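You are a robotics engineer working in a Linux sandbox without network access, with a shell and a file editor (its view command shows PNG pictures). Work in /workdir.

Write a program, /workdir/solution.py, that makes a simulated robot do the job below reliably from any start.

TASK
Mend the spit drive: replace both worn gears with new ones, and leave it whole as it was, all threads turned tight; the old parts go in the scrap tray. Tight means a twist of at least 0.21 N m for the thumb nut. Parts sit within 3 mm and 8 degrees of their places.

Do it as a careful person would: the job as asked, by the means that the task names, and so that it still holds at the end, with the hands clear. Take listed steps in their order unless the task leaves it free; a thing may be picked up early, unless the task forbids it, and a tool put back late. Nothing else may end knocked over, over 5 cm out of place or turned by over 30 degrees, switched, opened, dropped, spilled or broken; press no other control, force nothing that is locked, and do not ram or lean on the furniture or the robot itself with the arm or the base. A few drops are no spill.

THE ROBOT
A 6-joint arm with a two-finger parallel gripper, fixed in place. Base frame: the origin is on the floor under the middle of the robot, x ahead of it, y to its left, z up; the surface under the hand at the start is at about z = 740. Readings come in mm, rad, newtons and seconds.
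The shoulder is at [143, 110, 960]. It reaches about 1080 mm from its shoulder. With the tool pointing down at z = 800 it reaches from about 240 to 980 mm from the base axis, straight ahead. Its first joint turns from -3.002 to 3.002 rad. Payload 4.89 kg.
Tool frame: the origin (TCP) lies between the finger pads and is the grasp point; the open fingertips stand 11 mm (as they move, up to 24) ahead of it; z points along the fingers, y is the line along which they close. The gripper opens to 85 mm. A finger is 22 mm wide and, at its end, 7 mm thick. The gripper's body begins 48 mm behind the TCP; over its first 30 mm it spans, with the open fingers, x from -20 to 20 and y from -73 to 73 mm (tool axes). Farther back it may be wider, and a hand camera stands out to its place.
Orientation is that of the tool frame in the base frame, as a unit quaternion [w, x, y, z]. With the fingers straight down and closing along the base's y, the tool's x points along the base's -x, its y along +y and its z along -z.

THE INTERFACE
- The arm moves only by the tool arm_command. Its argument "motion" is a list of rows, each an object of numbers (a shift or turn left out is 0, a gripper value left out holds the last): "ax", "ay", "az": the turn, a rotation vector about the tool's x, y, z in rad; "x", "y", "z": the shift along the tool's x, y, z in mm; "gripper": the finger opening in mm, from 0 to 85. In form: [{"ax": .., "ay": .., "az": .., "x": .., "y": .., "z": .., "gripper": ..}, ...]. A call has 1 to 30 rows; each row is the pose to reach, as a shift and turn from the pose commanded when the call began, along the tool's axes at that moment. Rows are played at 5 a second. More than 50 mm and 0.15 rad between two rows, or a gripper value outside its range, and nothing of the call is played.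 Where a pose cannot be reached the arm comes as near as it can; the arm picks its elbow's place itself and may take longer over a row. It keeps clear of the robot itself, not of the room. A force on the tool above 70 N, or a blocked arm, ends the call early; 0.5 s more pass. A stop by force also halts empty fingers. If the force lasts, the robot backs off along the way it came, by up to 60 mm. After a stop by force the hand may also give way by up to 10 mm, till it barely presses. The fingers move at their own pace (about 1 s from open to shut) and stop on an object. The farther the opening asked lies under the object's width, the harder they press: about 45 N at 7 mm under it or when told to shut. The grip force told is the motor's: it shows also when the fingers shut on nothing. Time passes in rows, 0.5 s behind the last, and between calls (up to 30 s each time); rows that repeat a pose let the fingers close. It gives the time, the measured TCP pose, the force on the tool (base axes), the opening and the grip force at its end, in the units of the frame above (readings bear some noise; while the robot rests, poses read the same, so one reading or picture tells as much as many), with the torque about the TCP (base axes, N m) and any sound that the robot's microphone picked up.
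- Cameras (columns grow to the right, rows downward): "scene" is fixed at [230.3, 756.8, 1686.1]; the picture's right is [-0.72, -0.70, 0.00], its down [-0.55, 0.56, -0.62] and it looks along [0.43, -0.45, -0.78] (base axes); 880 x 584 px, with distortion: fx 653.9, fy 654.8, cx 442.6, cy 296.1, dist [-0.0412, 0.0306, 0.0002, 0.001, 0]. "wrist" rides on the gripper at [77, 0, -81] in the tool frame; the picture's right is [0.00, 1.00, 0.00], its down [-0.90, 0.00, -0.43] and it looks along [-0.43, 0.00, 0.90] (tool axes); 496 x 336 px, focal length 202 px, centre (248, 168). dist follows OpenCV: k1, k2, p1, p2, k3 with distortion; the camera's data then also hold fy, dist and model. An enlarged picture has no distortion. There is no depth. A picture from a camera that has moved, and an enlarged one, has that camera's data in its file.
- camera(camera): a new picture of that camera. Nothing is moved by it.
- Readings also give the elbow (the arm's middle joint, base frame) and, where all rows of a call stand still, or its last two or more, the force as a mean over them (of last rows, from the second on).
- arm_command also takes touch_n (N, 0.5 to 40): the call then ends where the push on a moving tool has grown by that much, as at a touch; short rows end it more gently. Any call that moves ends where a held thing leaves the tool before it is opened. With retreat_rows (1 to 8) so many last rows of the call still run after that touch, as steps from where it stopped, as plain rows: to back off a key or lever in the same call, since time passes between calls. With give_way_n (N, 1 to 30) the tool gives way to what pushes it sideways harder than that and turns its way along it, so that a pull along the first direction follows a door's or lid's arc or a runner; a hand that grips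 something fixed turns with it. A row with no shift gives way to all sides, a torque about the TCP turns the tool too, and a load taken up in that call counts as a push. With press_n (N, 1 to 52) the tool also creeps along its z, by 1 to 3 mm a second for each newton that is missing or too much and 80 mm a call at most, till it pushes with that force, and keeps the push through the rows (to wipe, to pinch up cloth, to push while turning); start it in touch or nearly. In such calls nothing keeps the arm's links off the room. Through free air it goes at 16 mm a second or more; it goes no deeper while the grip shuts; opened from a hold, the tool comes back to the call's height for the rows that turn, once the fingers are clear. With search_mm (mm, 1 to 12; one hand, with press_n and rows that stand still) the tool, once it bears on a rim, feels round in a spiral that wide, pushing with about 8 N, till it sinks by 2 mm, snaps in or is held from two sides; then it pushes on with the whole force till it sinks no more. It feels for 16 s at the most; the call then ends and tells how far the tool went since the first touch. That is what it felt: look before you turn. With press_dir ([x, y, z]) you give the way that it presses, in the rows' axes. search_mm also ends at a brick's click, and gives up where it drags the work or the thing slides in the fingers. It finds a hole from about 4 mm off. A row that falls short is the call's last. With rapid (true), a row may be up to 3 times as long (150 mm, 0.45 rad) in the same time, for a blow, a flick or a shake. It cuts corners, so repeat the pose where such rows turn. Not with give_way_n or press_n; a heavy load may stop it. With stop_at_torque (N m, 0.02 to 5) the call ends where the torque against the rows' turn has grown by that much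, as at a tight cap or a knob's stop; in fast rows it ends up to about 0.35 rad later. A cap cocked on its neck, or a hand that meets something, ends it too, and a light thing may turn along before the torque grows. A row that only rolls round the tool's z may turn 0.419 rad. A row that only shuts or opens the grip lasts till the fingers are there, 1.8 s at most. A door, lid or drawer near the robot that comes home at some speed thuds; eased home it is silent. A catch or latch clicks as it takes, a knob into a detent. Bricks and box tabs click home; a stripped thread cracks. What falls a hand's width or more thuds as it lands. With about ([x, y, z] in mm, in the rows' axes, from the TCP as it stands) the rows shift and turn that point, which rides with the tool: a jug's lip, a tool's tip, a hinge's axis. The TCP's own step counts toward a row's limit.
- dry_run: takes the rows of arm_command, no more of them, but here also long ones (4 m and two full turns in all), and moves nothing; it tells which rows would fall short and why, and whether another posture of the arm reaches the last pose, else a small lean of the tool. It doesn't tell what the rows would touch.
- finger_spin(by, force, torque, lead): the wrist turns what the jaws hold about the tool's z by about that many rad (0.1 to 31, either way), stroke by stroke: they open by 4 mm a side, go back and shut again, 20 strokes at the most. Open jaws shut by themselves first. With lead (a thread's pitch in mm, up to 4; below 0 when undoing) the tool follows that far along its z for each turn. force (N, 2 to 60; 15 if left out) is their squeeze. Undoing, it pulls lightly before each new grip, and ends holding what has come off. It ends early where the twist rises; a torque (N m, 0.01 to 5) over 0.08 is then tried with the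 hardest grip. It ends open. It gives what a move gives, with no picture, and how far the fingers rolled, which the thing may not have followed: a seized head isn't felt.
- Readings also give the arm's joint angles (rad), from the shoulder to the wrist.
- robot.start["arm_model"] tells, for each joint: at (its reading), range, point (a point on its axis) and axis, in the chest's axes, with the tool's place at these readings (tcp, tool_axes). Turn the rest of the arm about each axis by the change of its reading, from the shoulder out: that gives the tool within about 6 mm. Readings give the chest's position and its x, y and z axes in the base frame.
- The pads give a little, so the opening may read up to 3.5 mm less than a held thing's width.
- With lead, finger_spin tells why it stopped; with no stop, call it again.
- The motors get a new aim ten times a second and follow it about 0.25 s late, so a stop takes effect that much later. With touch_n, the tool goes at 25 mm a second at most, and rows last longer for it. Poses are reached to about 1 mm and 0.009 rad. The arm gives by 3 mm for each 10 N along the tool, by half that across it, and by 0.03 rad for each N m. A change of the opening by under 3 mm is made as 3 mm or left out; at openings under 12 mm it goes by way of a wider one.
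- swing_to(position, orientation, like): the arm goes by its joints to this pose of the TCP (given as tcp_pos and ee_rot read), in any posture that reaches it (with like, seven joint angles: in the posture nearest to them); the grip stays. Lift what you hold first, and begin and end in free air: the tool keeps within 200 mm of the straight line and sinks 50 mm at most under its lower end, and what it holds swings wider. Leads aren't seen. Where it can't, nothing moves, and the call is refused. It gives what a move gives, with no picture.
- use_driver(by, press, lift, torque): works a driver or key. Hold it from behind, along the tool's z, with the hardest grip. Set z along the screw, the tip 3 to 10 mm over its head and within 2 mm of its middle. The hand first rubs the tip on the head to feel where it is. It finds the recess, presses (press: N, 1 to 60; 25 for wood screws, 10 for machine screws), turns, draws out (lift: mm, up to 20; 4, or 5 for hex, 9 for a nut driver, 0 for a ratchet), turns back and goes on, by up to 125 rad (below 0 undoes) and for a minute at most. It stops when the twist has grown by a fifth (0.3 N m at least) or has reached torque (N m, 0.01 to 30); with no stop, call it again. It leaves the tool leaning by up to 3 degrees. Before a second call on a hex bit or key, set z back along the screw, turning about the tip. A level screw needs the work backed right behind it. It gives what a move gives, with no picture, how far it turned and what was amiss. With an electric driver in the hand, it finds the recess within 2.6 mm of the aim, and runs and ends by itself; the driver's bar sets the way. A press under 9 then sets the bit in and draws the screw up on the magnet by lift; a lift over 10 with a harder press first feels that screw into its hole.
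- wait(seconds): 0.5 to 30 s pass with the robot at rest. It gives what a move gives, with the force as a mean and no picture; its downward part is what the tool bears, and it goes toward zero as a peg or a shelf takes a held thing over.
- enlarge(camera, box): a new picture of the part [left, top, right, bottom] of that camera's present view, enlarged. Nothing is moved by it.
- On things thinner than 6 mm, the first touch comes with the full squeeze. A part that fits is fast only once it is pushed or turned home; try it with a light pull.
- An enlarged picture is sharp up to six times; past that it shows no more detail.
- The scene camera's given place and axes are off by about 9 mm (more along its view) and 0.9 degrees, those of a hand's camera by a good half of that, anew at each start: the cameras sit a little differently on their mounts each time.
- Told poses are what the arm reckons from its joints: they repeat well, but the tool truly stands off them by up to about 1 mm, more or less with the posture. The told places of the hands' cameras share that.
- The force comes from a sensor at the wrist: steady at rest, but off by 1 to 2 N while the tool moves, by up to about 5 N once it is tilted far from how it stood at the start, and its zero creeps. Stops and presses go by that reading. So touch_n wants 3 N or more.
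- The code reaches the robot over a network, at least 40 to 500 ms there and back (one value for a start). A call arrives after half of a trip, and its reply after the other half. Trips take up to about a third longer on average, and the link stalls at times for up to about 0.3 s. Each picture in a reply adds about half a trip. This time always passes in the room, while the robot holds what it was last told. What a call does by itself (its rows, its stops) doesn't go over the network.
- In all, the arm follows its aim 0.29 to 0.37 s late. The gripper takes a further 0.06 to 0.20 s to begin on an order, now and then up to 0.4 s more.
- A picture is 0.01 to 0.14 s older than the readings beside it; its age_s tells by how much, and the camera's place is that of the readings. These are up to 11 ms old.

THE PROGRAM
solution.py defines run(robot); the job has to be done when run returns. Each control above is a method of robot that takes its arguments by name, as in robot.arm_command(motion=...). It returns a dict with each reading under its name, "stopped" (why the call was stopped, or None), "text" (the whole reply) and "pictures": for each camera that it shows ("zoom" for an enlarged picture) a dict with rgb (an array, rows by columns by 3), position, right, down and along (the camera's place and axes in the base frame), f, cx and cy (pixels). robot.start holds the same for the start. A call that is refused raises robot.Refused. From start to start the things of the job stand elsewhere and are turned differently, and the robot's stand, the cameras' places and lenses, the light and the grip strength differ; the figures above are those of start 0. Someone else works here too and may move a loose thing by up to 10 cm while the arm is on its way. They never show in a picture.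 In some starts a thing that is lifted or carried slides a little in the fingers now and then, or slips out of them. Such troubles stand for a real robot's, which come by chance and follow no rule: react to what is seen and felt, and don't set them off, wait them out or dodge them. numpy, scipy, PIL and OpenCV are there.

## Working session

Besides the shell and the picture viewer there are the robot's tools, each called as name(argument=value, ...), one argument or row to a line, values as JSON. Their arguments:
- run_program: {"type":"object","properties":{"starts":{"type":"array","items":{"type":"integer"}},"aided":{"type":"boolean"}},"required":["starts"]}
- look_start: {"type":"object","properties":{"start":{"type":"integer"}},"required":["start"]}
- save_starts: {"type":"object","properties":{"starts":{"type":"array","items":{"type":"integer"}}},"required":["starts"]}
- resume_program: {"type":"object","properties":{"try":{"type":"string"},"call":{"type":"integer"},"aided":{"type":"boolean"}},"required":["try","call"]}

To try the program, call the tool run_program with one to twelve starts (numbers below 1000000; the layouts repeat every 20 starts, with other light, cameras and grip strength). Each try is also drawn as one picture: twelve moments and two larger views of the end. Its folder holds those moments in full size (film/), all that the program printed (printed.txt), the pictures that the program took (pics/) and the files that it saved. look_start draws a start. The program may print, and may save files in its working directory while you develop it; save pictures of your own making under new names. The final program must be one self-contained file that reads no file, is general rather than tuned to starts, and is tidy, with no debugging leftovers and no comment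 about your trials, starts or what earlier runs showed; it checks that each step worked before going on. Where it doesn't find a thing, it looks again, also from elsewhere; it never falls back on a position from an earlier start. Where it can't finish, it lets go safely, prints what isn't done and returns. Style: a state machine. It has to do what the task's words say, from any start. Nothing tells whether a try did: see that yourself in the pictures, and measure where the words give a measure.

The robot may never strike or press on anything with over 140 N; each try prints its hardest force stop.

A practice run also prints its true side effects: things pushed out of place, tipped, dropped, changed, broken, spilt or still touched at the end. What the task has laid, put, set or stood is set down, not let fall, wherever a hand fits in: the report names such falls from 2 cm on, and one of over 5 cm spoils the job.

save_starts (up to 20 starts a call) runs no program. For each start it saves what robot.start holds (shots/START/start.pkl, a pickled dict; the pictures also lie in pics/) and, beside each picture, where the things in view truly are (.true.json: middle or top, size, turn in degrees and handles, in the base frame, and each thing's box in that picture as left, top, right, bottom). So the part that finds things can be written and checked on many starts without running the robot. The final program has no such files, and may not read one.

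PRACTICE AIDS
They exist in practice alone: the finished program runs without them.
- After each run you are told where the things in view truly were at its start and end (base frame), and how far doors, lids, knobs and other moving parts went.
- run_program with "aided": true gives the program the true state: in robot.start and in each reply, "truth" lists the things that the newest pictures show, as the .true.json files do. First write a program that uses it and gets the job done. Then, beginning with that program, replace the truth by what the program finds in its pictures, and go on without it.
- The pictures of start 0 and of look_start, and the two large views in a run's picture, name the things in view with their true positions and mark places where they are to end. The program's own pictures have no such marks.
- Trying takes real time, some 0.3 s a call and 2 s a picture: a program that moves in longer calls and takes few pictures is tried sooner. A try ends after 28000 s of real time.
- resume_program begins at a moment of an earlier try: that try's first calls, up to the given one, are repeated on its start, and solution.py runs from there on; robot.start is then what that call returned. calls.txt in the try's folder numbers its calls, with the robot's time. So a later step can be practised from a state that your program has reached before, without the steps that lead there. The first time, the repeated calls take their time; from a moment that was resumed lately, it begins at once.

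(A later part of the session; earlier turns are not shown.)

run_program(
  starts=[4],
  aided=true,
)

```text
start 4: the program ran to its end; ended at 5 s after 9 calls; force stops 0; side effects: none; picture: runs/002_start4/film.png
truly, at the start (base frame, mm): spit gear middle [635.0, 605.0, 770.0], turned -90.0 degrees; spit gear middle [635.0, 521.0, 770.0], turned -90.0 degrees; spit gear middle [635.0, 437.0, 770.0], turned -90.0 degrees; idler gear middle [714.0, 647.0, 752.0], turned -125.0 degrees; idler gear middle [467.0, 602.0, 752.0], turned -171.0 degrees; crank gear middle [634.0, 395.0, 773.0], turned -75.0 degrees; drive cover middle [635.0, 500.0, 787.0], turned -90.0 degrees; thumb nut middle [635.0, 654.0, 785.0], turned -90.0 degrees; thumb nut middle [635.0, 346.0, 785.0], turned -90.0 degrees; hand crank middle [611.0, 389.0, 814.0], turned -75.0 degrees; scrap tray top [600.0, 195.0, 744.0], turned -90.0 degrees
truly, at the end (base frame, mm): spit gear middle [635.0, 605.0, 770.0], turned -90.0 degrees; spit gear middle [635.0, 521.0, 770.0], turned -90.0 degrees; spit gear middle [635.0, 437.0, 770.0], turned -90.0 degrees; idler gear middle [714.0, 647.0, 752.0], turned -125.0 degrees; idler gear middle [467.0, 602.0, 752.0], turned -171.0 degrees; crank gear middle [634.0, 395.0, 773.0], turned -75.0 degrees; drive cover middle [635.0, 500.0, 787.0], turned -90.0 degrees; thumb nut middle [635.0, 654.0, 785.0], turned -90.0 degrees; thumb nut middle [635.0, 346.0, 785.0], turned -90.0 degrees; hand crank middle [611.0, 389.0, 814.0], turned -75.0 degrees; scrap tray top [600.0, 195.0, 744.0], turned -90.0 degrees
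ne ['stopped', 'text', '5.21 times; it has an f, cx and cy of its own', 'truth', 'pictures']
z_leaf3 {'position': array([ 131.3,  836.2, 1503.1]), 'right': array([-0.6676, -0.7445,  0.    ]), 'down': array([-0.542 ,  0.4861, -0.6856]), 'along': array([ 0.5104, -0.4577, -0.728 ]), 'f': 3907.6, 'cx': 1271.7, 'cy': 506.9, 'age_s': 0.075} (580, 880, 3) None ['stopped', 'text', '5.26 times; it has an f, cx and cy of its own', 'truth', 'pictures']
z_leaf4 {'position': array([ 131.3,  836.2, 1503.1]), 'right': array([-0.6676, -0.7445,  0.    ]), 'down': array([-0.542 ,  0.4861, -0.6856]), 'along': array([ 0.5104, -0.4577, -0.728 ]), 'f': 3907.6, 'cx': 744.2, 'cy': 875.0, 'age_s': 0.06} (580, 880, 3) None ['stopped', 'text', '5.26 times; it has an f, cx and cy of its own', 'truth', 'pictures']
z_crank {'position': array([ 131.3,  836.2, 1503.1]), 'right': array([-0.6676, -0.7445,  0.    ]), 'down': array([-0.542 ,  0.4861, -0.6856]), 'along': array([ 0.5104, -0.4577, -0.728 ]), 'f': 4795.3, 'cx': 295.5, 'cy': 361.5, 'age_s': 0.081} (580, 880, 3) None ['stopped', 'text', '6.45 times; it has an f, cx and cy of its own', 'truth', 'pictures']
z_nut {'position': array([ 131.3,  836.2, 1503.1]), 'right': array([-0.6676, -0.7445,  0.    ]), 'down': array([-0.542 ,  0.4861, -0.6856]), 'along': array([ 0.5104, -0.4577, -0.728 ]), 'f': 3901.8, 'cx': 1086.3, 'cy': -230.3, 'age_s': 0.095} (580, 880, 3) None ['stopped', 'text', '5.25 times; it has an f, cx and cy of its own', 'truth', 'pictures']
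z_gear {'position': array([ 131.3,  836.2, 1503.1]), 'right': array([-0.6676, -0.7445,  0.    ]), 'down': array([-0.542 ,  0.4861, -0.6856]), 'along': array([ 0.5104, -0.4577, -0.728 ]), 'f': 7133.6, 'cx': 802.6, 'cy': -1477.1, 'age_s': 0.09} (580, 880, 3) None ['stopped', 'text', '9.60 times; it has an f, cx and cy of its own', 'truth', 'pictures']
clock: 5.0
tcp_pos: [258.4, 410.0, 1015.4]
ee_rot: [0.002, -0.003, 1.0, 0.0]
wrist_force: [-0.2, -0.7, 0.1]
moment: [0.11, -0.02, 0.01]
grip_width: 85.2
grip_force: 0.0
joint angles: [0.824, -0.086, 0.0, 1.983, 1.901, 1.574, 0.815]
elbow: [30.1, -22.0, 1383.0]
joints allow a turn about the tool's z of: [2.094, -3.84]
chest position: [-0.1, 0.0, 960.1]
chest axes: [[1.0, 0.0, 0.0], [0.0, 1.0, 0.0], [0.0, 0.0, 1.0]]
['stopped', 'text', 'clock', 'tcp_pos', 'ee_rot', 'wrist_force', 'moment', 'grip_width', 'grip_force', 'joint angles', 'elbow', "joints allow a turn about the tool's z of", 'chest position', 'chest axes', 'truth', 'pictures'] []
```

```bash
cd /workdir; ls -R runs | head -60; head -c 3000 runs/002_start4/printed.txt; cat runs/002_start4/calls.txt
```

```text
runs:
002_start4

runs/002_start4:
calls.txt
film
film.png
pics
printed.txt
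solution.py
z_crank.png
z_gear.png
z_leaf.png
z_leaf1.png
z_leaf2.png
z_leaf3.png
z_leaf4.png
z_nut.png

runs/002_start4/film:
00_0s.png
01_0s.png
02_0s.png
03_0s.png
04_0s.png
05_0s.png
06_5s.png
07_5s.png
08_5s.png
09_5s.png
10_5s.png
11_5s.png

runs/002_start4/pics:
000_scene.json
000_scene.png
000_wrist.json
000_wrist.png
001_zoom.json
001_zoom.png
002_zoom.json
002_zoom.png
003_zoom.json
003_zoom.png
004_zoom.json
004_zoom.png
005_zoom.json
005_zoom.png
006_zoom.json
006_zoom.png
007_zoom.json
007_zoom.png
008_zoom.json
008_zoom.png
['stopped', 'text', 'clock', 'tcp_pos', 'ee_rot', 'wrist_force', 'moment', 'grip_width', 'grip_force', 'joint angles', 'elbow', 'chest position', 'chest axes', 'truth', 'pictures', 'arm_model'] [{'name': 'spit gear', 'centre': [635.0, 605.0, 770.0], 'size': [53.0, 53.0, 45.0], 'yaw': -90.0, 'tilt': 0, 'foot_top_z': [748.0, 793.0]}, {'name': 'spit gear', 'centre': [635.0, 521.0, 770.0], 'size': [53.0, 53.0, 45.0], 'yaw': -90.0, 'tilt': 0, 'foot_top_z': [748.0, 793.0]}, {'name': 'spit gear', 'centre': [635.0, 437.0, 770.0], 'size': [53.0, 53.0, 45.0], 'yaw': -90.0, 'tilt': 0, 'foot_top_z': [748.0, 793.0]}, {'name': 'idler gear', 'centre': [714.0, 647.0, 752.0], 'size': [41.0, 41.0, 24.0], 'yaw': -125.0, 'tilt': 0, 'foot_top_z': [740.0, 764.0]}, {'name': 'idler gear', 'centre': [467.0, 602.0, 752.0], 'size': [41.0, 41.0, 24.0], 'yaw': -171.0, 'tilt': 0, 'foot_top_z': [740.0, 764.0]}, {'name': 'crank gear', 'centre': [634.0, 395.0, 773.0], 'size': [41.0, 41.0, 50.0], 'yaw': -75.0, 'tilt': 2, 'foot_top_z': [748.0, 799.0]}, {'name': 'drive cover', 'centre': [635.0, 500.0, 787.0], 'size': [340.0, 80.0, 26.0], 'yaw': -90.0, 'tilt': 0, 'foot_top_z': [774.0, 800.0]}, {'name': 'thumb nut', 'centre': [635.0, 654.0, 785.0], 'size': [30.0, 30.0, 16.0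], 'yaw': -90.0, 'tilt': 0, 'foot_top_z': [777.0, 793.0]}, {'name': 'thumb nut', 'centre': [635.0, 346.0, 785.0], 'size': [30.0, 30.0, 16.0], 'yaw': -90.0, 'tilt': 0, 'foot_top_z': [777.0, 793.0]}, {'name': 'hand crank', 'centre': [611.0, 389.0, 814.0], 'size': [24.0, 69.0, 52.0], 'yaw': -75.0, 'tilt': 2, 'foot_top_z': [787.0, 841.0]}, {'name': 'scrap tray', 'top': [600.0, 195.0, 744.0], 'size': [118.0, 88.0], 'yaw': -90.0}]
['Refused', 'start']
z_leaf {'position': array([ 131.3,  836.2, 1503.1]), 'right': array([-0.6676, -0.7445,  0.    ]), 'down': array([-0.542 ,  0.4861, -0.6856]), 'along': array([ 0.5104, -0.4577, -0.728 ]), 'f': 1294.7, 'cx': 691.6, 'cy': 520.9, 'age_s': 0.052} (580, 880, 3) None ['stopped', 'text', '1.74 times; it has an f, cx and cy of its own', 'truth', 'pictures']
z_leaf1 {'position': array([ 131.3,  836.2, 1503.1]), 'right': array([-0.6676, -0.7445,  0.    ]), 'down': array([-0.542 ,  0.4861, -0.6856]), 'along': array([ 0.5104, -0.4577, -0.728 ]), 'f': 3881.4, 'cx': 1478.2, 'cy': 977.9, 'age_s': 0.043} (580, 880, 3) None ['stopped', 'text', '5.22 times; it has an f, cx and cy of its own', 'truth', 'pictures']
z_leaf2 {'position': array([ 131.3,  836.2, 1503.1]), 'right': array([-0.6676, -0.7445,  0.    ]), 'down': array([-0.542 ,  0.4861, -0.6856]), 'along': array([ 0.5104, -0.4577, -0.728 ]), 'f': 3875.6, 'cx': 899.8, 'cy': 1341.9, 'age_s': 0.054} (580, 880, 3) None ['stopped', 'text', '5.21 times; it has an f, cx and cy of its own', 'truth', 'pictures']
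z_leaf3 {'position': array([ 131.3,  836.2, 1503.1]), 'right': array([-0.6676, -0.7445,  0.    ]), 'down': array([-0.542 ,  0.4861, -0.6856]), 'along': array([ 0.5104, -0.4577, -0.728 ]), 'f': 3907.6, 'cx': 1271.7, 'cy': 506.9, 'age_s': 1 0.1 s enlarge
2 0.5 s enlarge
3 1.0 s enlarge
4 1.5 s enlarge
5 2.0 s enlarge
6 2.5 s enlarge
7 3.1 s enlarge
8 3.6 s enlarge
9 5.0 s arm_command
```

View /workdir/runs/002_start4/z_leaf.png

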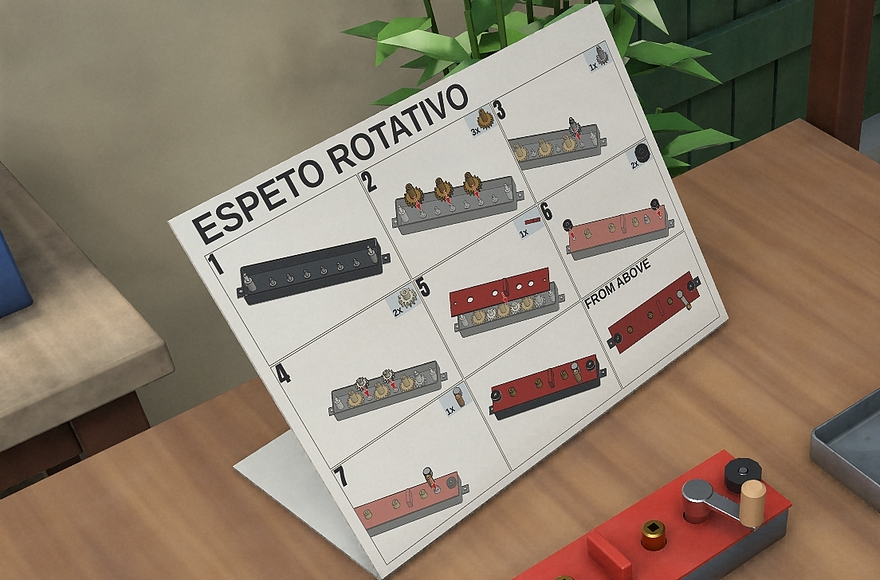

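```bash
cd /workdir; cat > mont.py <<'EOF'
import sys
from PIL import Image
def mont(files,out,cols=2,w=None):
    ims=[Image.open(f).convert('RGB') for f in files]
    if w: ims=[im.resize((w,int(im.height*w/im.width)),Image.LANCZOS) for im in ims]
    W=max(i.width for i in ims);H=max(i.height for i in ims)
    rows=(len(ims)+cols-1)//cols
    M=Image.new('RGB',(W*cols,H*rows))
    for k,im in enumerate(ims): M.paste(im,((k%cols)*W,(k//cols)*H))
    M.save(out)
if __name__=='__main__':
    mont(sys.argv[4:],sys.argv[1],int(sys.argv[2]),int(sys.argv[3]) or None)
EOF
R=runs/002_start4; python3 mont.py pics/a.png 2 0 $R/z_leaf1.png $R/z_leaf2.png $R/z_leaf3.png $R/z_leaf4.png; python3 mont.py pics/b.png 2 0 $R/z_crank.png $R/z_nut.png $R/z_gear.png
```

```text
(no output)
```

View /workdir/pics/a.png

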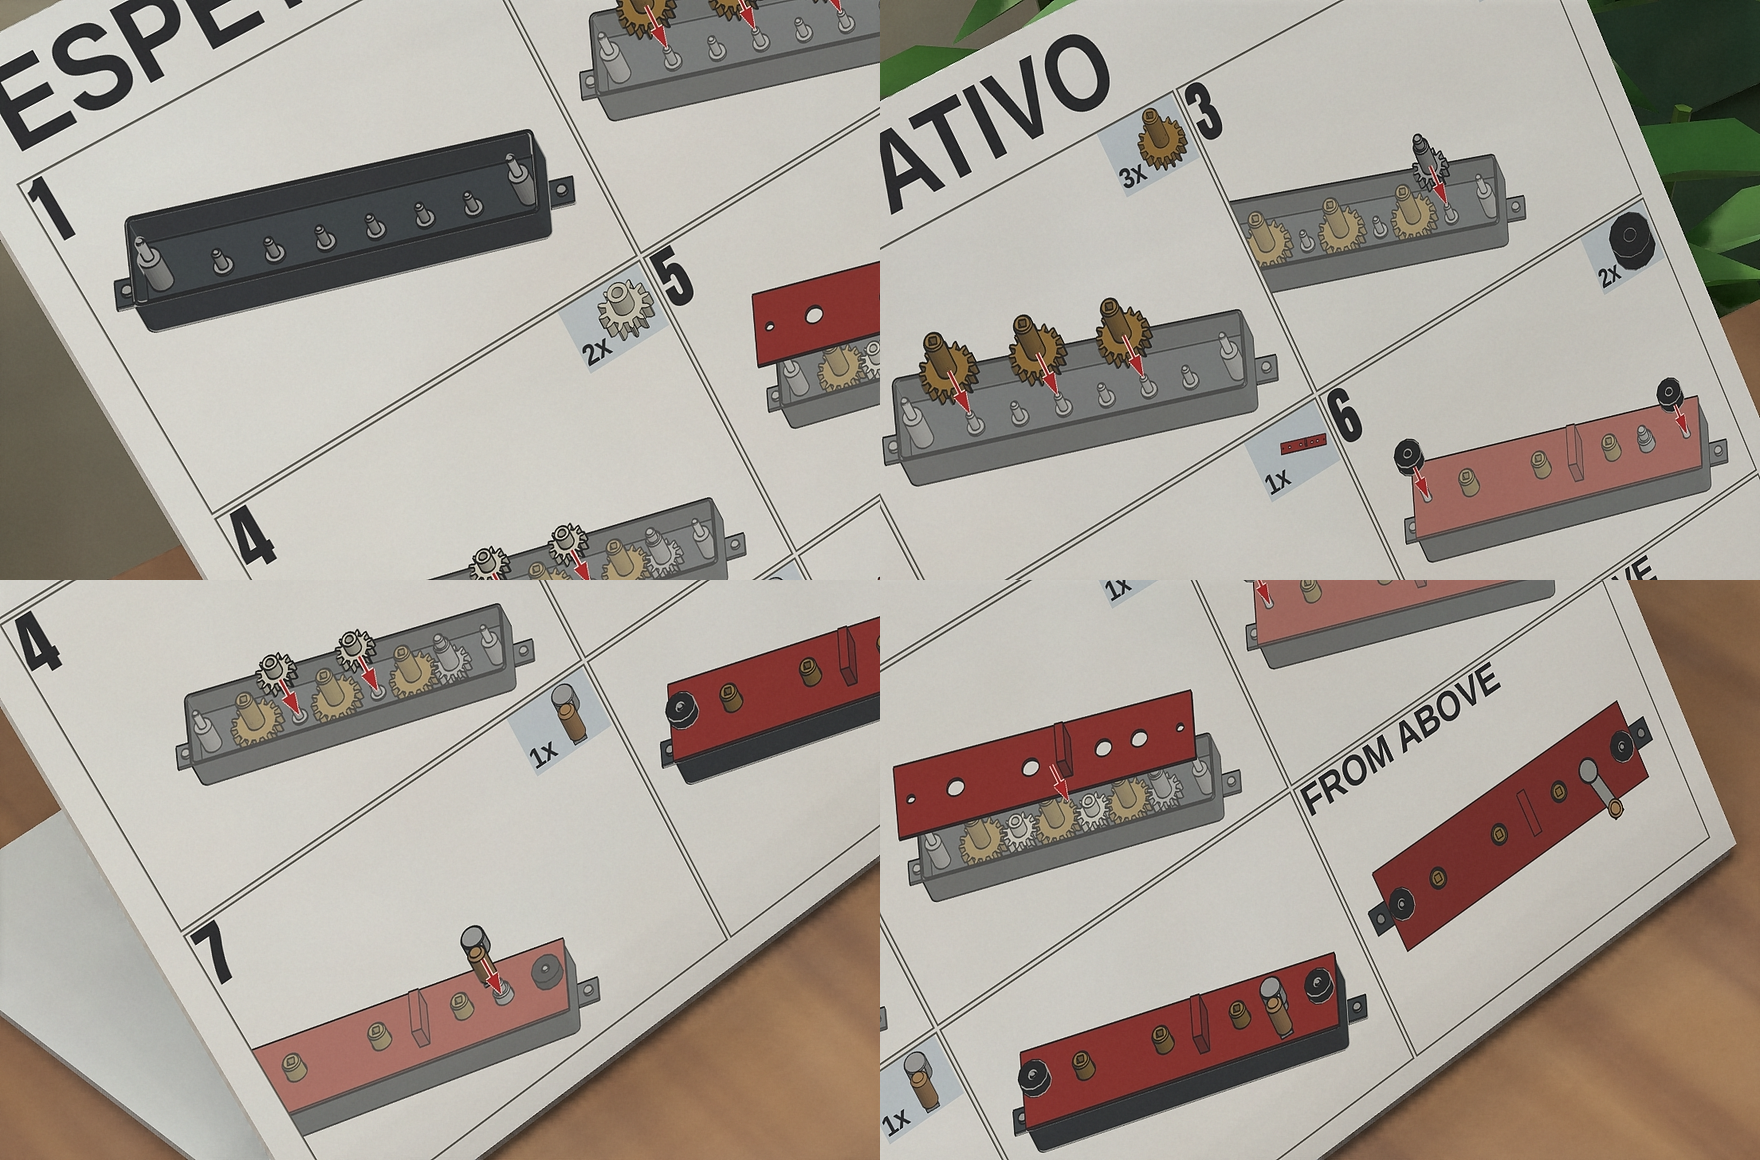

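View /workdir/pics/b.png

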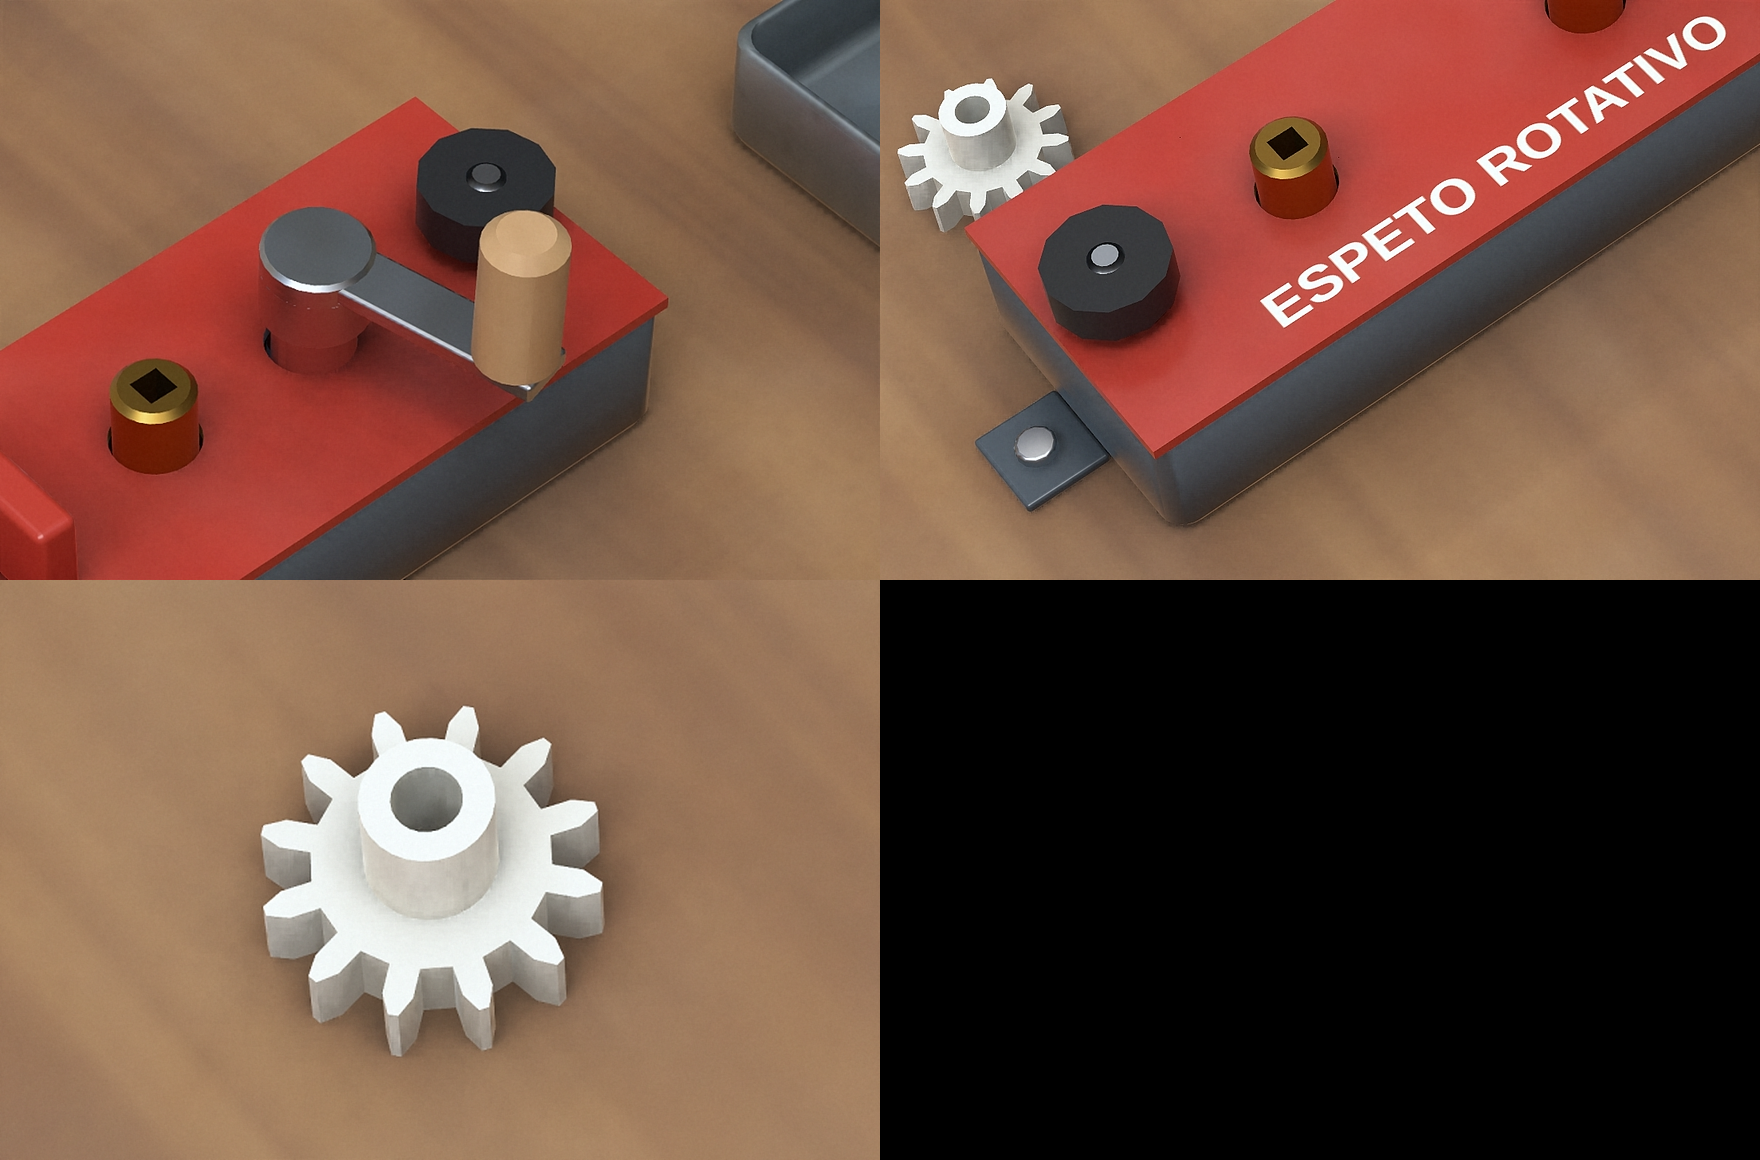

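```bash
cd /workdir; cat > dev.py <<'EOF'
import numpy as np, json, pickle
from scipy.spatial.transform import Rotation as Rot
from PIL import Image
np.set_printoptions(precision=2,suppress=True,linewidth=160)
def Rq(q): return Rot.from_quat([q[1],q[2],q[3],q[0]]).as_matrix()
def Rz(a): return Rot.from_euler('z',a).as_matrix()
DOWN=np.diag([-1.,1,-1])
def down(yaw_deg): return Rz(np.radians(yaw_deg))@DOWN
class Arm:
    def __init__(s,robot):
        s.r=robot; s.last=robot.start; s.take(robot.start)
    def take(s,r):
        if 'tcp_pos' in r:
            s.last=r; s.p=np.array(r['tcp_pos'],float); s.R=Rq(r['ee_rot'])
        if 'truth' in r: s.truth=r['truth']
        return r
    def show(s,tag='',full=False):
        r=s.last
        e=Rot.from_matrix(s.R@DOWN).as_euler('zyx',degrees=True)
        extra=[l for l in r['text'].split('\n') if not l.startswith(('clock','tcp_pos','ee_rot','wrist_force','moment','grip_','joint','elbow','chest'))]
        print(tag,'t',r['clock'],'p',s.p,'e',e,'F',r['wrist_force'],'M',r['moment'],'w',r['grip_width'],r['grip_force'],'stop',r['stopped'],extra)
    def rows(s,p,R,step=45,astep=0.14,n=None):
        d=s.R.T@(np.array(p,float)-s.p); rv=Rot.from_matrix(s.R.T@R).as_rotvec()
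        n=n or max(1,int(np.ceil(max(np.linalg.norm(d)/step,np.linalg.norm(rv)/astep))))
        return [dict(zip(('x','y','z','ax','ay','az'),map(float,np.r_[d,rv]*k/n))) for k in range(1,n+1)]
    def go(s,p,R=None,g=None,step=45,hold=0,**kw):
        R=s.R if R is None else R
        while True:
            rows=s.rows(p,R,step)
            rows+= [dict(rows[-1]) for _ in range(hold)]
            if g is not None:
                for r in rows: r['gripper']=g
            r=s.take(s.r.arm_command(motion=rows[:30],**kw))
            if len(rows)<=30 or r['stopped']: return r
    def fine(s,p,R=None,**kw):
        R=s.R if R is None else R
        s.go(p,R,**kw)
        for i in range(2):
            if np.linalg.norm(s.p-p)<0.25: break
            s.go(p,R)
    def cmd(s,rows,**kw): return s.take(s.r.arm_command(motion=rows,**kw))
    def grip(s,g,n=1): return s.cmd([{'gripper':g}]*n)
    def pic(s,cam,name,box=None):
        r=s.r.enlarge(camera=cam,box=[int(b) for b in box]) if box is not None else s.r.camera(camera=cam)
        s.take(r)
        p=r['pictures']['zoom' if box is not None else cam]
        Image.fromarray(p['rgb']).save(name+'.png')
        pickle.dump(dict(p,tcp=s.p,R=s.R,truth=r.get('truth')),open(name+'.pkl','wb'))
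        return p
    def wristcam(s):
        a=np.array([-0.43,0,0.9028]);d=np.array([-0.9028,0,-0.43])
        return dict(position=s.p+s.R@[77,0,-81],right=s.R[:,1],down=s.R@d,along=s.R@a,f=202.1,cx=248,cy=168)
    def zoom(s,cam,name,X,half):
        c=s.wristcam() if cam=='wrist' else s.scene
        v=np.array(X,float)-c['position']; z=v@c['along']
        u=c['cx']+c['f']*(v@c['right'])/z; w=c['cy']+c['f']*(v@c['down'])/z
        h=half*c['f']/z; W,H=(496,336) if cam=='wrist' else (880,584)
        return s.pic(cam,name,[max(0,u-h*1.48),max(0,w-h),min(W,u+h*1.48),min(H,w+h)])
    def things(s,*names):
        for t in s.truth:
            if not names or t['name'] in names: print('   ',t)
EOF
cat > solution.py <<'EOF'
import sys; sys.path.insert(0,'/workdir')
from dev import *
def run(robot):
    a=Arm(robot); a.scene=robot.start['pictures']['scene']
    a.go([600,500,1000],down(0)); a.show()
    a.pic('wrist','w0')
    a.go([635,395,900],down(0)); a.show()
    a.pic('wrist','w1')
    a.zoom('wrist','w2',[620,390,800],50)
    a.go([635,395,900],down(-75)); a.show()
    a.zoom('wrist','w3',[620,390,800],50)
    a.go([634,395,880],down(15),g=45); a.show()
    a.fine([634,395,880],down(15),g=45); a.show()
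    a.zoom('wrist','w4',[620,390,800],50)
    for g in (85,60,45,30,16,0):
        a.grip(g); a.show(); a.zoom('scene','g%d'%g,a.p+[0,0,30],70);a.pic('wrist','gw%d'%g)
EOF
```

```text
(no output)
```

run_program(
  starts=[4],
  aided=true,
)

```text
start 4: the program ran to its end; ended at 24 s after 28 calls; force stops 0; side effects: none; picture: runs/003_start4/film.png
truly, at the start (base frame, mm): spit gear middle [635.0, 605.0, 770.0], turned -90.0 degrees; spit gear middle [635.0, 521.0, 770.0], turned -90.0 degrees; spit gear middle [635.0, 437.0, 770.0], turned -90.0 degrees; idler gear middle [714.0, 647.0, 752.0], turned -125.0 degrees; idler gear middle [467.0, 602.0, 752.0], turned -171.0 degrees; crank gear middle [634.0, 395.0, 773.0], turned -75.0 degrees; drive cover middle [635.0, 500.0, 787.0], turned -90.0 degrees; thumb nut middle [635.0, 654.0, 785.0], turned -90.0 degrees; thumb nut middle [635.0, 346.0, 785.0], turned -90.0 degrees; hand crank middle [611.0, 389.0, 814.0], turned -75.0 degrees; scrap tray top [600.0, 195.0, 744.0], turned -90.0 degrees
truly, at the end (base frame, mm): spit gear middle [635.0, 605.0, 770.0], turned -90.0 degrees; spit gear middle [635.0, 521.0, 770.0], turned -90.0 degrees; spit gear middle [635.0, 437.0, 770.0], turned -90.0 degrees; idler gear middle [714.0, 647.0, 752.0], turned -125.0 degrees; idler gear middle [467.0, 602.0, 752.0], turned -171.0 degrees; crank gear middle [634.0, 395.0, 773.0], turned -75.0 degrees; drive cover middle [635.0, 500.0, 787.0], turned -90.0 degrees; thumb nut middle [635.0, 654.0, 785.0], turned -90.0 degrees; thumb nut middle [635.0, 346.0, 785.0], turned -90.0 degrees; hand crank middle [611.0, 389.0, 814.0], turned -75.0 degrees; scrap tray top [600.0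, 195.0, 744.0], turned -90.0 degrees; scrap tray middle [600.0, 195.0, 755.0], turned -90.0 degrees; leaflet middle [891.0, 410.0, 873.0], turned -81.0 degrees
 t 2.4 p [600.1 500.9 999.4] e [-0.11  0.   -0.  ] F [-0.2, -0.1, 0.1] M [0.01, -0.03, 0.01] w 85.2 0.0 stop None []
 t 4.1 p [635.5 394.7 900.9] e [-0.11 -0.11  0.11] F [0.2, 0.0, 0.2] M [0.0, 0.04, 0.01] w 85.2 0.1 stop None []
 t 7.2 p [634.9 395.1 900.6] e [-74.73  -0.02  -0.16] F [-0.1, -0.3, -0.1] M [0.04, 0.01, 0.0] w 85.2 0.0 stop None []
 t 10.6 p [634.2 395.  879.5] e [15.06  0.1  -0.13] F [0.0, -0.3, 0.3] M [0.04, -0.01, 0.01] w 45.2 0.0 stop None []
 t 11.5 p [634.  394.9 879.9] e [15.06  0.1  -0.13] F [0.1, -0.2, 0.3] M [0.02, 0.0, 0.0] w 45.2 0.0 stop None []
 t 13.2 p [633.9 394.9 879.8] e [15.06 -0.1   0.13] F [0.3, 0.1, 0.1] M [-0.02, 0.05, 0.0] w 85.2 0.1 stop None ['mean force: [0.24, -0.15, 0.22]']
 t 15.5 p [633.9 394.9 879.8] e [15.06 -0.1   0.13] F [0.1, -0.3, 0.1] M [0.04, 0.03, 0.0] w 60.5 0.1 stop None ['mean force: [0.32, -0.17, 0.18]']
 t 17.6 p [633.9 394.9 879.8] e [15.06 -0.1   0.13] F [0.4, -0.2, 0.3] M [0.02, 0.07, 0.01] w 45.2 0.0 stop None ['mean force: [0.32, -0.18, 0.19]']
 t 19.6 p [633.9 394.9 879.8] e [15.06 -0.1   0.13] F [0.4, -0.3, 0.4] M [0.05, 0.07, 0.0] w 30.4 0.0 stop None ['mean force: [0.31, -0.15, 0.18]']
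 t 21.8 p [633.9 394.9 879.8] e [15.06 -0.1   0.13] F [0.2, -0.2, 0.2] M [0.02, 0.03, 0.01] w 16.4 0.0 stop None ['mean force: [0.3, -0.17, 0.22]']
 t 23.7 p [633.9 394.9 879.8] e [15.06 -0.1   0.13] F [0.2, -0.2, 0.1] M [0.02, 0.04, 0.0] w 0.0 31.3 stop None ['mean force: [0.32, -0.16, 0.19]']
```

```bash
cd /workdir; R=runs/003_start4; python3 mont.py pics/a.png 3 0 $R/w0.png $R/w1.png $R/w2.png $R/w3.png $R/w4.png $R/gw85.png $R/gw30.png $R/gw16.png $R/gw0.png; python3 mont.py pics/b.png 3 580 $R/g85.png $R/g60.png $R/g45.png $R/g30.png $R/g16.png $R/g0.png
```

```text
(no output)
```

View /workdir/pics/a.png

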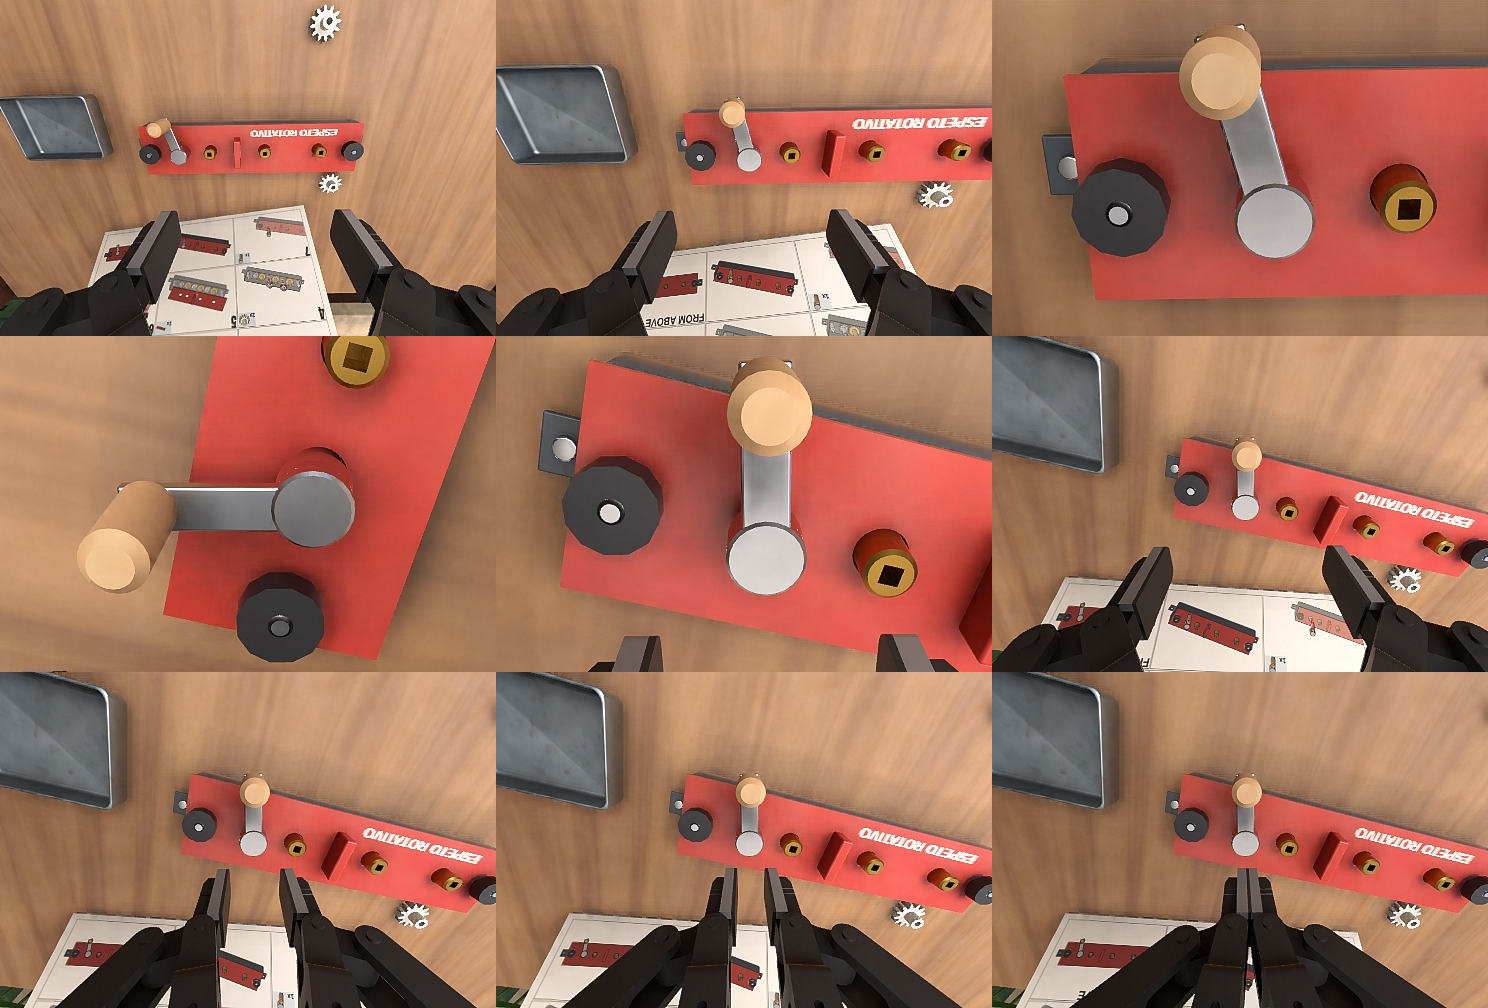

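View /workdir/pics/b.png

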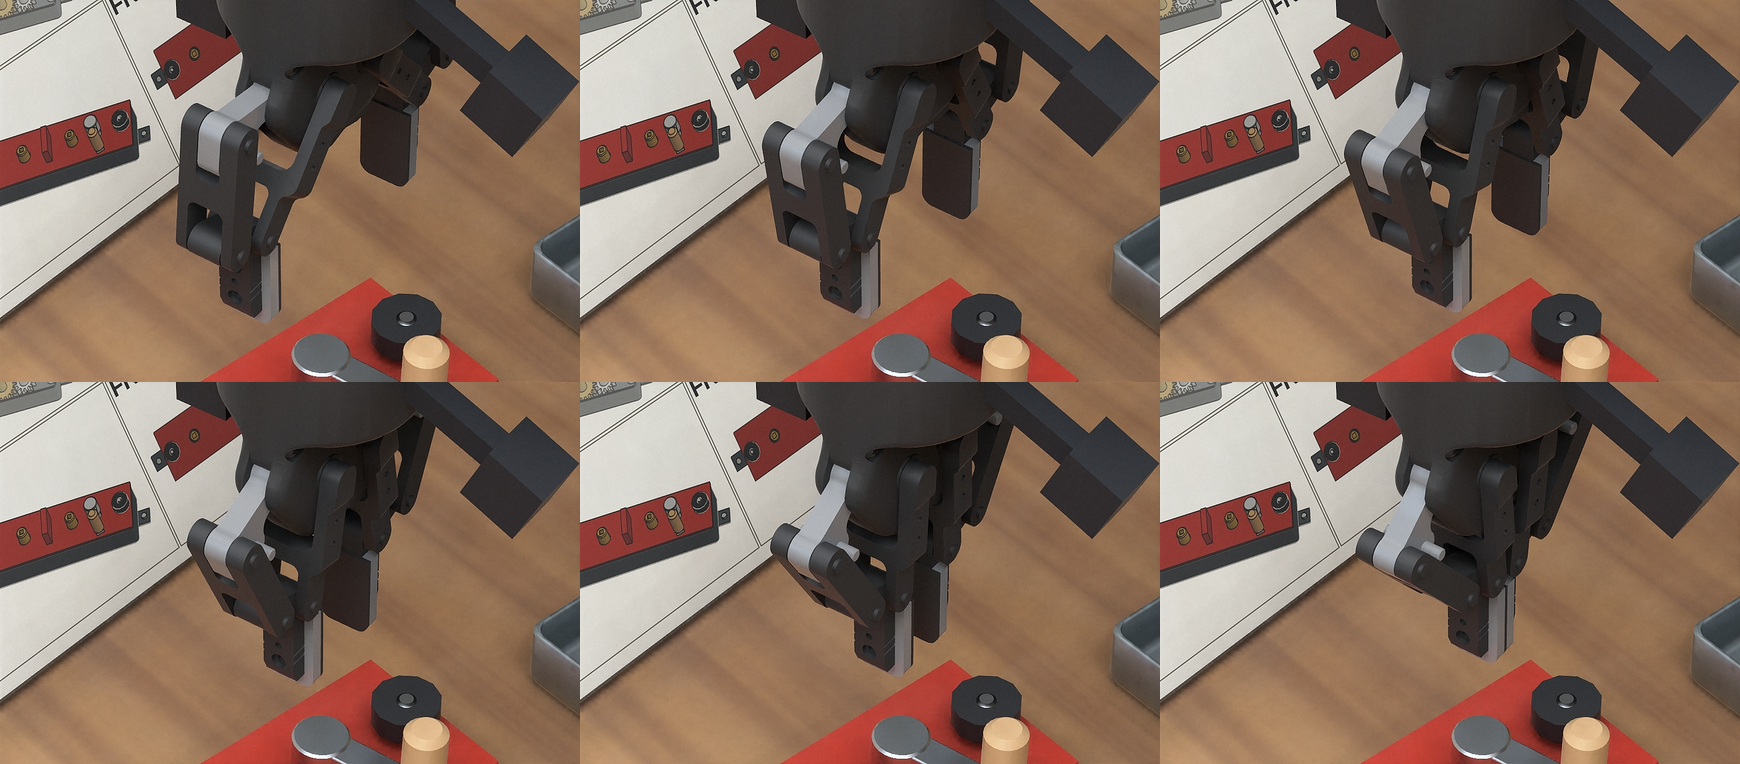

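```bash
cd /workdir; cat > solution.py <<'EOF'
import sys; sys.path.insert(0,'/workdir')
from dev import *
def run(robot):
    a=Arm(robot); a.scene=robot.start['pictures']['scene']
    a.go([500,400,900],down(0)); a.show()
    for g in (85,45,30,16):
        a.go([500,400,775],down(0),g=g,hold=2); a.show()
        a.go([500,400,745],down(0),step=2,touch_n=4); a.show('touch')
        a.take(robot.wait(seconds=0.5)); a.show()
        a.go([500,400,780],down(0))
    a.go([500,400,900],down(0),g=45)
    a.go([634,395,880],down(15),g=45)
    a.fine([634,395,840],down(15)); a.show()
    a.fine([634,395,813],down(15),touch_n=5); a.show()
    a.zoom('scene','c0',[620,390,800],60)
    a.grip(15,2); a.show()
    a.zoom('wrist','c1',[620,390,800],50)
    for k in range(6):
        a.cmd([{'z':-1.5},{'z':-3}]); a.show('pull')
    a.things('hand crank','crank gear')
    a.go(a.p+[0,0,30]); a.show()
    a.zoom('scene','c2',[620,390,815],60)
    a.zoom('wrist','c3',[634,395,800],30)
    a.things('hand crank','crank gear')
    a.go([500,400,860],down(15)); 
    a.go([500,400,775],down(15)); 
    a.go([500,400,755],down(15),step=2,touch_n=4); a.show('touch')
    a.zoom('scene','c4',[490,400,760],60);a.things('hand crank')
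    a.grip(40,2)
    a.go([500,400,850],down(15)); 
    a.zoom('scene','c5',[490,400,760],60);a.things('hand crank')
    a.zoom('wrist','c6',[490,400,760],50)
    a.go([634,395,850],down(0),g=60)
    a.zoom('wrist','c7',[634,395,795],20)
    a.zoom('scene','c8',[634,395,795],40);a.things('hand crank','crank gear')
EOF
```

```text
(no output)
```

run_program(
  starts=[4],
  aided=true,
)

```text
start 4: the program ran to its end; ended at 54 s after 44 calls; force stops 0; side effects: none; picture: runs/004_start4/film.png
truly, at the start (base frame, mm): spit gear middle [635.0, 605.0, 770.0], turned -90.0 degrees; spit gear middle [635.0, 521.0, 770.0], turned -90.0 degrees; spit gear middle [635.0, 437.0, 770.0], turned -90.0 degrees; idler gear middle [714.0, 647.0, 752.0], turned -125.0 degrees; idler gear middle [467.0, 602.0, 752.0], turned -171.0 degrees; crank gear middle [634.0, 395.0, 773.0], turned -75.0 degrees; drive cover middle [635.0, 500.0, 787.0], turned -90.0 degrees; thumb nut middle [635.0, 654.0, 785.0], turned -90.0 degrees; thumb nut middle [635.0, 346.0, 785.0], turned -90.0 degrees; hand crank middle [611.0, 389.0, 814.0], turned -75.0 degrees; scrap tray top [600.0, 195.0, 744.0], turned -90.0 degrees
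truly, at the end (base frame, mm): spit gear middle [635.0, 605.0, 770.0], turned -90.0 degrees; spit gear middle [635.0, 521.0, 770.0], turned -90.0 degrees; spit gear middle [635.0, 437.0, 770.0], turned -90.0 degrees; idler gear middle [714.0, 647.0, 752.0], turned -125.0 degrees; idler gear middle [467.0, 602.0, 752.0], turned -171.0 degrees; crank gear middle [635.0, 395.0, 773.0], turned -77.0 degrees; drive cover middle [635.0, 500.0, 787.0], turned -90.0 degrees; thumb nut middle [635.0, 654.0, 785.0], turned -90.0 degrees; thumb nut middle [635.0, 346.0, 785.0], turned -90.0 degrees; hand crank middle [471.0, 392.0, 762.0], turned -76.0 degrees; scrap tray top [600.0, 195.0, 744.0], turned -90.0 degrees; scrap tray middle [600.0, 195.0, 755.0], turned -90.0 degrees; leaflet middle [891.0, 410.0, 873.0], turned -81.0 degrees
.0] w 24.1 41.9 stop None ['mean force: [0.02, -0.34, 1.46]']
pull t 36.2 p [634.  394.7 815.2] e [14.93  0.01  0.11] F [0.2, -0.2, -1.6] M [0.01, 0.01, 0.01] w 24.1 41.4 stop None []
pull t 37.4 p [634.2 394.8 818.5] e [14.93  0.01  0.11] F [0.0, -0.4, -1.7] M [0.07, -0.01, 0.01] w 24.1 42.3 stop None []
pull t 38.5 p [634.2 395.  821.2] e [14.93  0.01  0.11] F [-0.2, -0.1, -2.0] M [0.01, -0.03, -0.01] w 24.1 42.1 stop None []
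pull t 39.6 p [634.3 395.  824.6] e [14.93  0.01  0.11] F [-0.3, -0.2, -2.3] M [0.0, -0.02, 0.0] w 24.1 41.5 stop None []
pull t 40.8 p [634.3 395.1 828.2] e [14.93  0.01  0.11] F [-0.2, -0.4, -2.0] M [0.06, -0.06, -0.01] w 24.1 42.2 stop None []
pull t 41.9 p [634.5 395.1 831.1] e [14.93 -0.1   0.13] F [0.0, -0.5, -1.1] M [0.07, -0.02, -0.01] w 24.1 42.1 stop None ['heard: pop']
    {'name': 'crank gear', 'centre': [635.0, 395.0, 773.0], 'size': [41.0, 41.0, 50.0], 'yaw': -77.0, 'tilt': 0, 'foot_top_z': [748.0, 798.0]}
    {'name': 'hand crank', 'centre': [612.0, 388.0, 831.0], 'size': [24.0, 69.0, 52.0], 'yaw': -75.0, 'tilt': 2, 'foot_top_z': [804.0, 859.0]}
 t 42.8 p [634.3 395.1 860.9] e [14.93  0.01  0.11] F [-0.1, -0.6, -1.2] M [0.09, -0.03, -0.01] w 24.1 41.8 stop None []
    {'name': 'crank gear', 'centre': [635.0, 395.0, 773.0], 'size': [41.0, 41.0, 50.0], 'yaw': -77.0, 'tilt': 0, 'foot_top_z': [748.0, 798.0]}
    {'name': 'hand crank', 'centre': [612.0, 388.0, 861.0], 'size': [24.0, 69.0, 52.0], 'yaw': -75.0, 'tilt': 2, 'foot_top_z': [834.0, 889.0]}
touch t 48.0 p [500.2 400.  765.2] e [14.93  0.23 -0.03] F [-0.1, -0.4, 0.4] M [0.06, -0.03, 0.02] w 24.1 42.4 stop stopped in row 7: the force on the tool changed by as much as was asked; the commanded pose now lies on the row's line, as far along as the tool got ["stopped in row 7: the force on the tool changed by as much as was asked; the commanded pose now lies on the row's line, as far along as the tool got"]
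    {'name': 'hand crank', 'centre': [478.0, 393.0, 766.0], 'size': [24.0, 69.0, 52.0], 'yaw': -75.0, 'tilt': 2, 'foot_top_z': [739.0, 793.0]}
    {'name': 'hand crank', 'centre': [471.0, 392.0, 762.0], 'size': [24.0, 69.0, 52.0], 'yaw': -76.0, 'tilt': 16, 'foot_top_z': [728.0, 797.0]}
    {'name': 'crank gear', 'centre': [635.0, 395.0, 773.0], 'size': [41.0, 41.0, 50.0], 'yaw': -77.0, 'tilt': 0, 'foot_top_z': [748.0, 798.0]}
    {'name': 'hand crank', 'centre': [471.0, 392.0, 762.0], 'size': [24.0, 69.0, 52.0], 'yaw': -76.0, 'tilt': 16, 'foot_top_z': [728.0, 797.0]}
```

```bash
cd /workdir; R=runs/004_start4; head -18 $R/printed.txt | cut -c1-150; python3 mont.py pics/a.png 3 580 $R/c0.png $R/c1.png $R/c2.png $R/c3.png $R/c4.png $R/c5.png $R/c6.png $R/c7.png $R/c8.png
```

```text
 t 2.1 p [500.4 400.4 899.8] e [ 0.    0.34 -0.23] F [-0.3, -0.3, 0.4] M [0.04, -0.05, 0.02] w 85.2 0.0 stop None []
 t 3.9 p [500.6 400.2 775.7] e [ 0.   -0.34  0.23] F [-0.1, -0.4, 0.6] M [0.06, 0.0, 0.03] w 85.2 0.1 stop None ['mean force: [0.42, -0.03, 0.17]']
touch t 7.6 p [500.4 400.1 751.1] e [-0.11  0.   -0.11] F [-0.2, -0.7, 0.9] M [0.09, -0.01, 0.0] w 85.2 1.0 stop stopped in row 16: the force on the t
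 t 8.7 p [500.4 400.1 751.1] e [ 0.    0.11 -0.11] F [-0.2, -0.2, 0.8] M [0.03, -0.03, 0.0] w 85.2 0.3 stop None ['mean force: [-0.02, -0.37, 0.82]']
 t 10.9 p [499.5 400.3 775. ] e [ 0.    0.11 -0.11] F [-0.1, -0.5, 0.5] M [0.06, -0.03, 0.01] w 45.2 0.0 stop None ['mean force: [-0.06, -0.5, 0.22]']
touch t 13.4 p [499.6 400.3 761.9] e [ 0.    0.11 -0.11] F [0.4, -0.4, 0.9] M [0.07, 0.02, 0.02] w 45.2 0.0 stop stopped in row 10: the force on the t
 t 14.5 p [499.5 400.3 761.9] e [-0.11  0.11 -0.11] F [0.1, -0.6, 0.6] M [0.08, 0.01, 0.01] w 45.2 0.1 stop None ['mean force: [0.3, -0.35, 0.55]']
 t 16.7 p [500.2 399.6 775. ] e [ 0.34 -0.23  0.23] F [0.1, -0.5, 0.1] M [0.08, 0.01, 0.0] w 30.4 0.1 stop None ['mean force: [0.13, -0.47, 0.2]']
touch t 19.0 p [500.1 400.3 763.8] e [ 0.46 -0.23  0.23] F [0.3, -0.8, 0.8] M [0.11, 0.0, 0.01] w 30.4 0.1 stop stopped in row 8: the force on the too
 t 20.0 p [500.1 400.3 763.8] e [ 0.34 -0.23  0.23] F [0.3, -0.5, 0.4] M [0.06, 0.04, 0.01] w 30.4 0.2 stop None ['mean force: [0.3, -0.46, 0.63]']
 t 22.3 p [500.4 399.9 774.7] e [ 0.    0.11 -0.11] F [0.2, -0.2, 0.1] M [0.01, 0.02, 0.0] w 16.4 0.1 stop None ['mean force: [0.15, -0.18, 0.16]']
touch t 24.4 p [500.2 399.8 764.6] e [ 0.    0.11 -0.11] F [0.6, -0.1, 0.9] M [0.05, 0.05, 0.02] w 16.4 0.1 stop stopped in row 8: the force on the to
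 t 25.5 p [500.2 399.8 764.6] e [-0.11  0.11 -0.11] F [0.2, -0.1, 0.7] M [0.03, 0.02, 0.02] w 16.4 0.1 stop None ['mean force: [0.34, -0.08, 0.81]']
 t 30.2 p [634.1 394.9 840.1] e [15.4  -0.27 -0.31] F [-0.1, -0.3, 0.2] M [0.04, -0.01, 0.0] w 45.2 0.0 stop None []
 t 32.0 p [634.1 394.9 813.2] e [14.93  0.01  0.11] F [0.1, -0.2, 0.2] M [0.02, 0.02, 0.01] w 45.2 0.1 stop None []
 t 34.9 p [634.2 394.9 813.4] e [14.93  0.01  0.11] F [-0.1, -0.6, 2.7] M [0.06, 0.02, 0.0] w 24.1 41.9 stop None ['mean force: [0.02, -0.34, 1.46]']
pull t 36.2 p [634.  394.7 815.2] e [14.93  0.01  0.11] F [0.2, -0.2, -1.6] M [0.01, 0.01, 0.01] w 24.1 41.4 stop None []
pull t 37.4 p [634.2 394.8 818.5] e [14.93  0.01  0.11] F [0.0, -0.4, -1.7] M [0.07, -0.01, 0.01] w 24.1 42.3 stop None []
```

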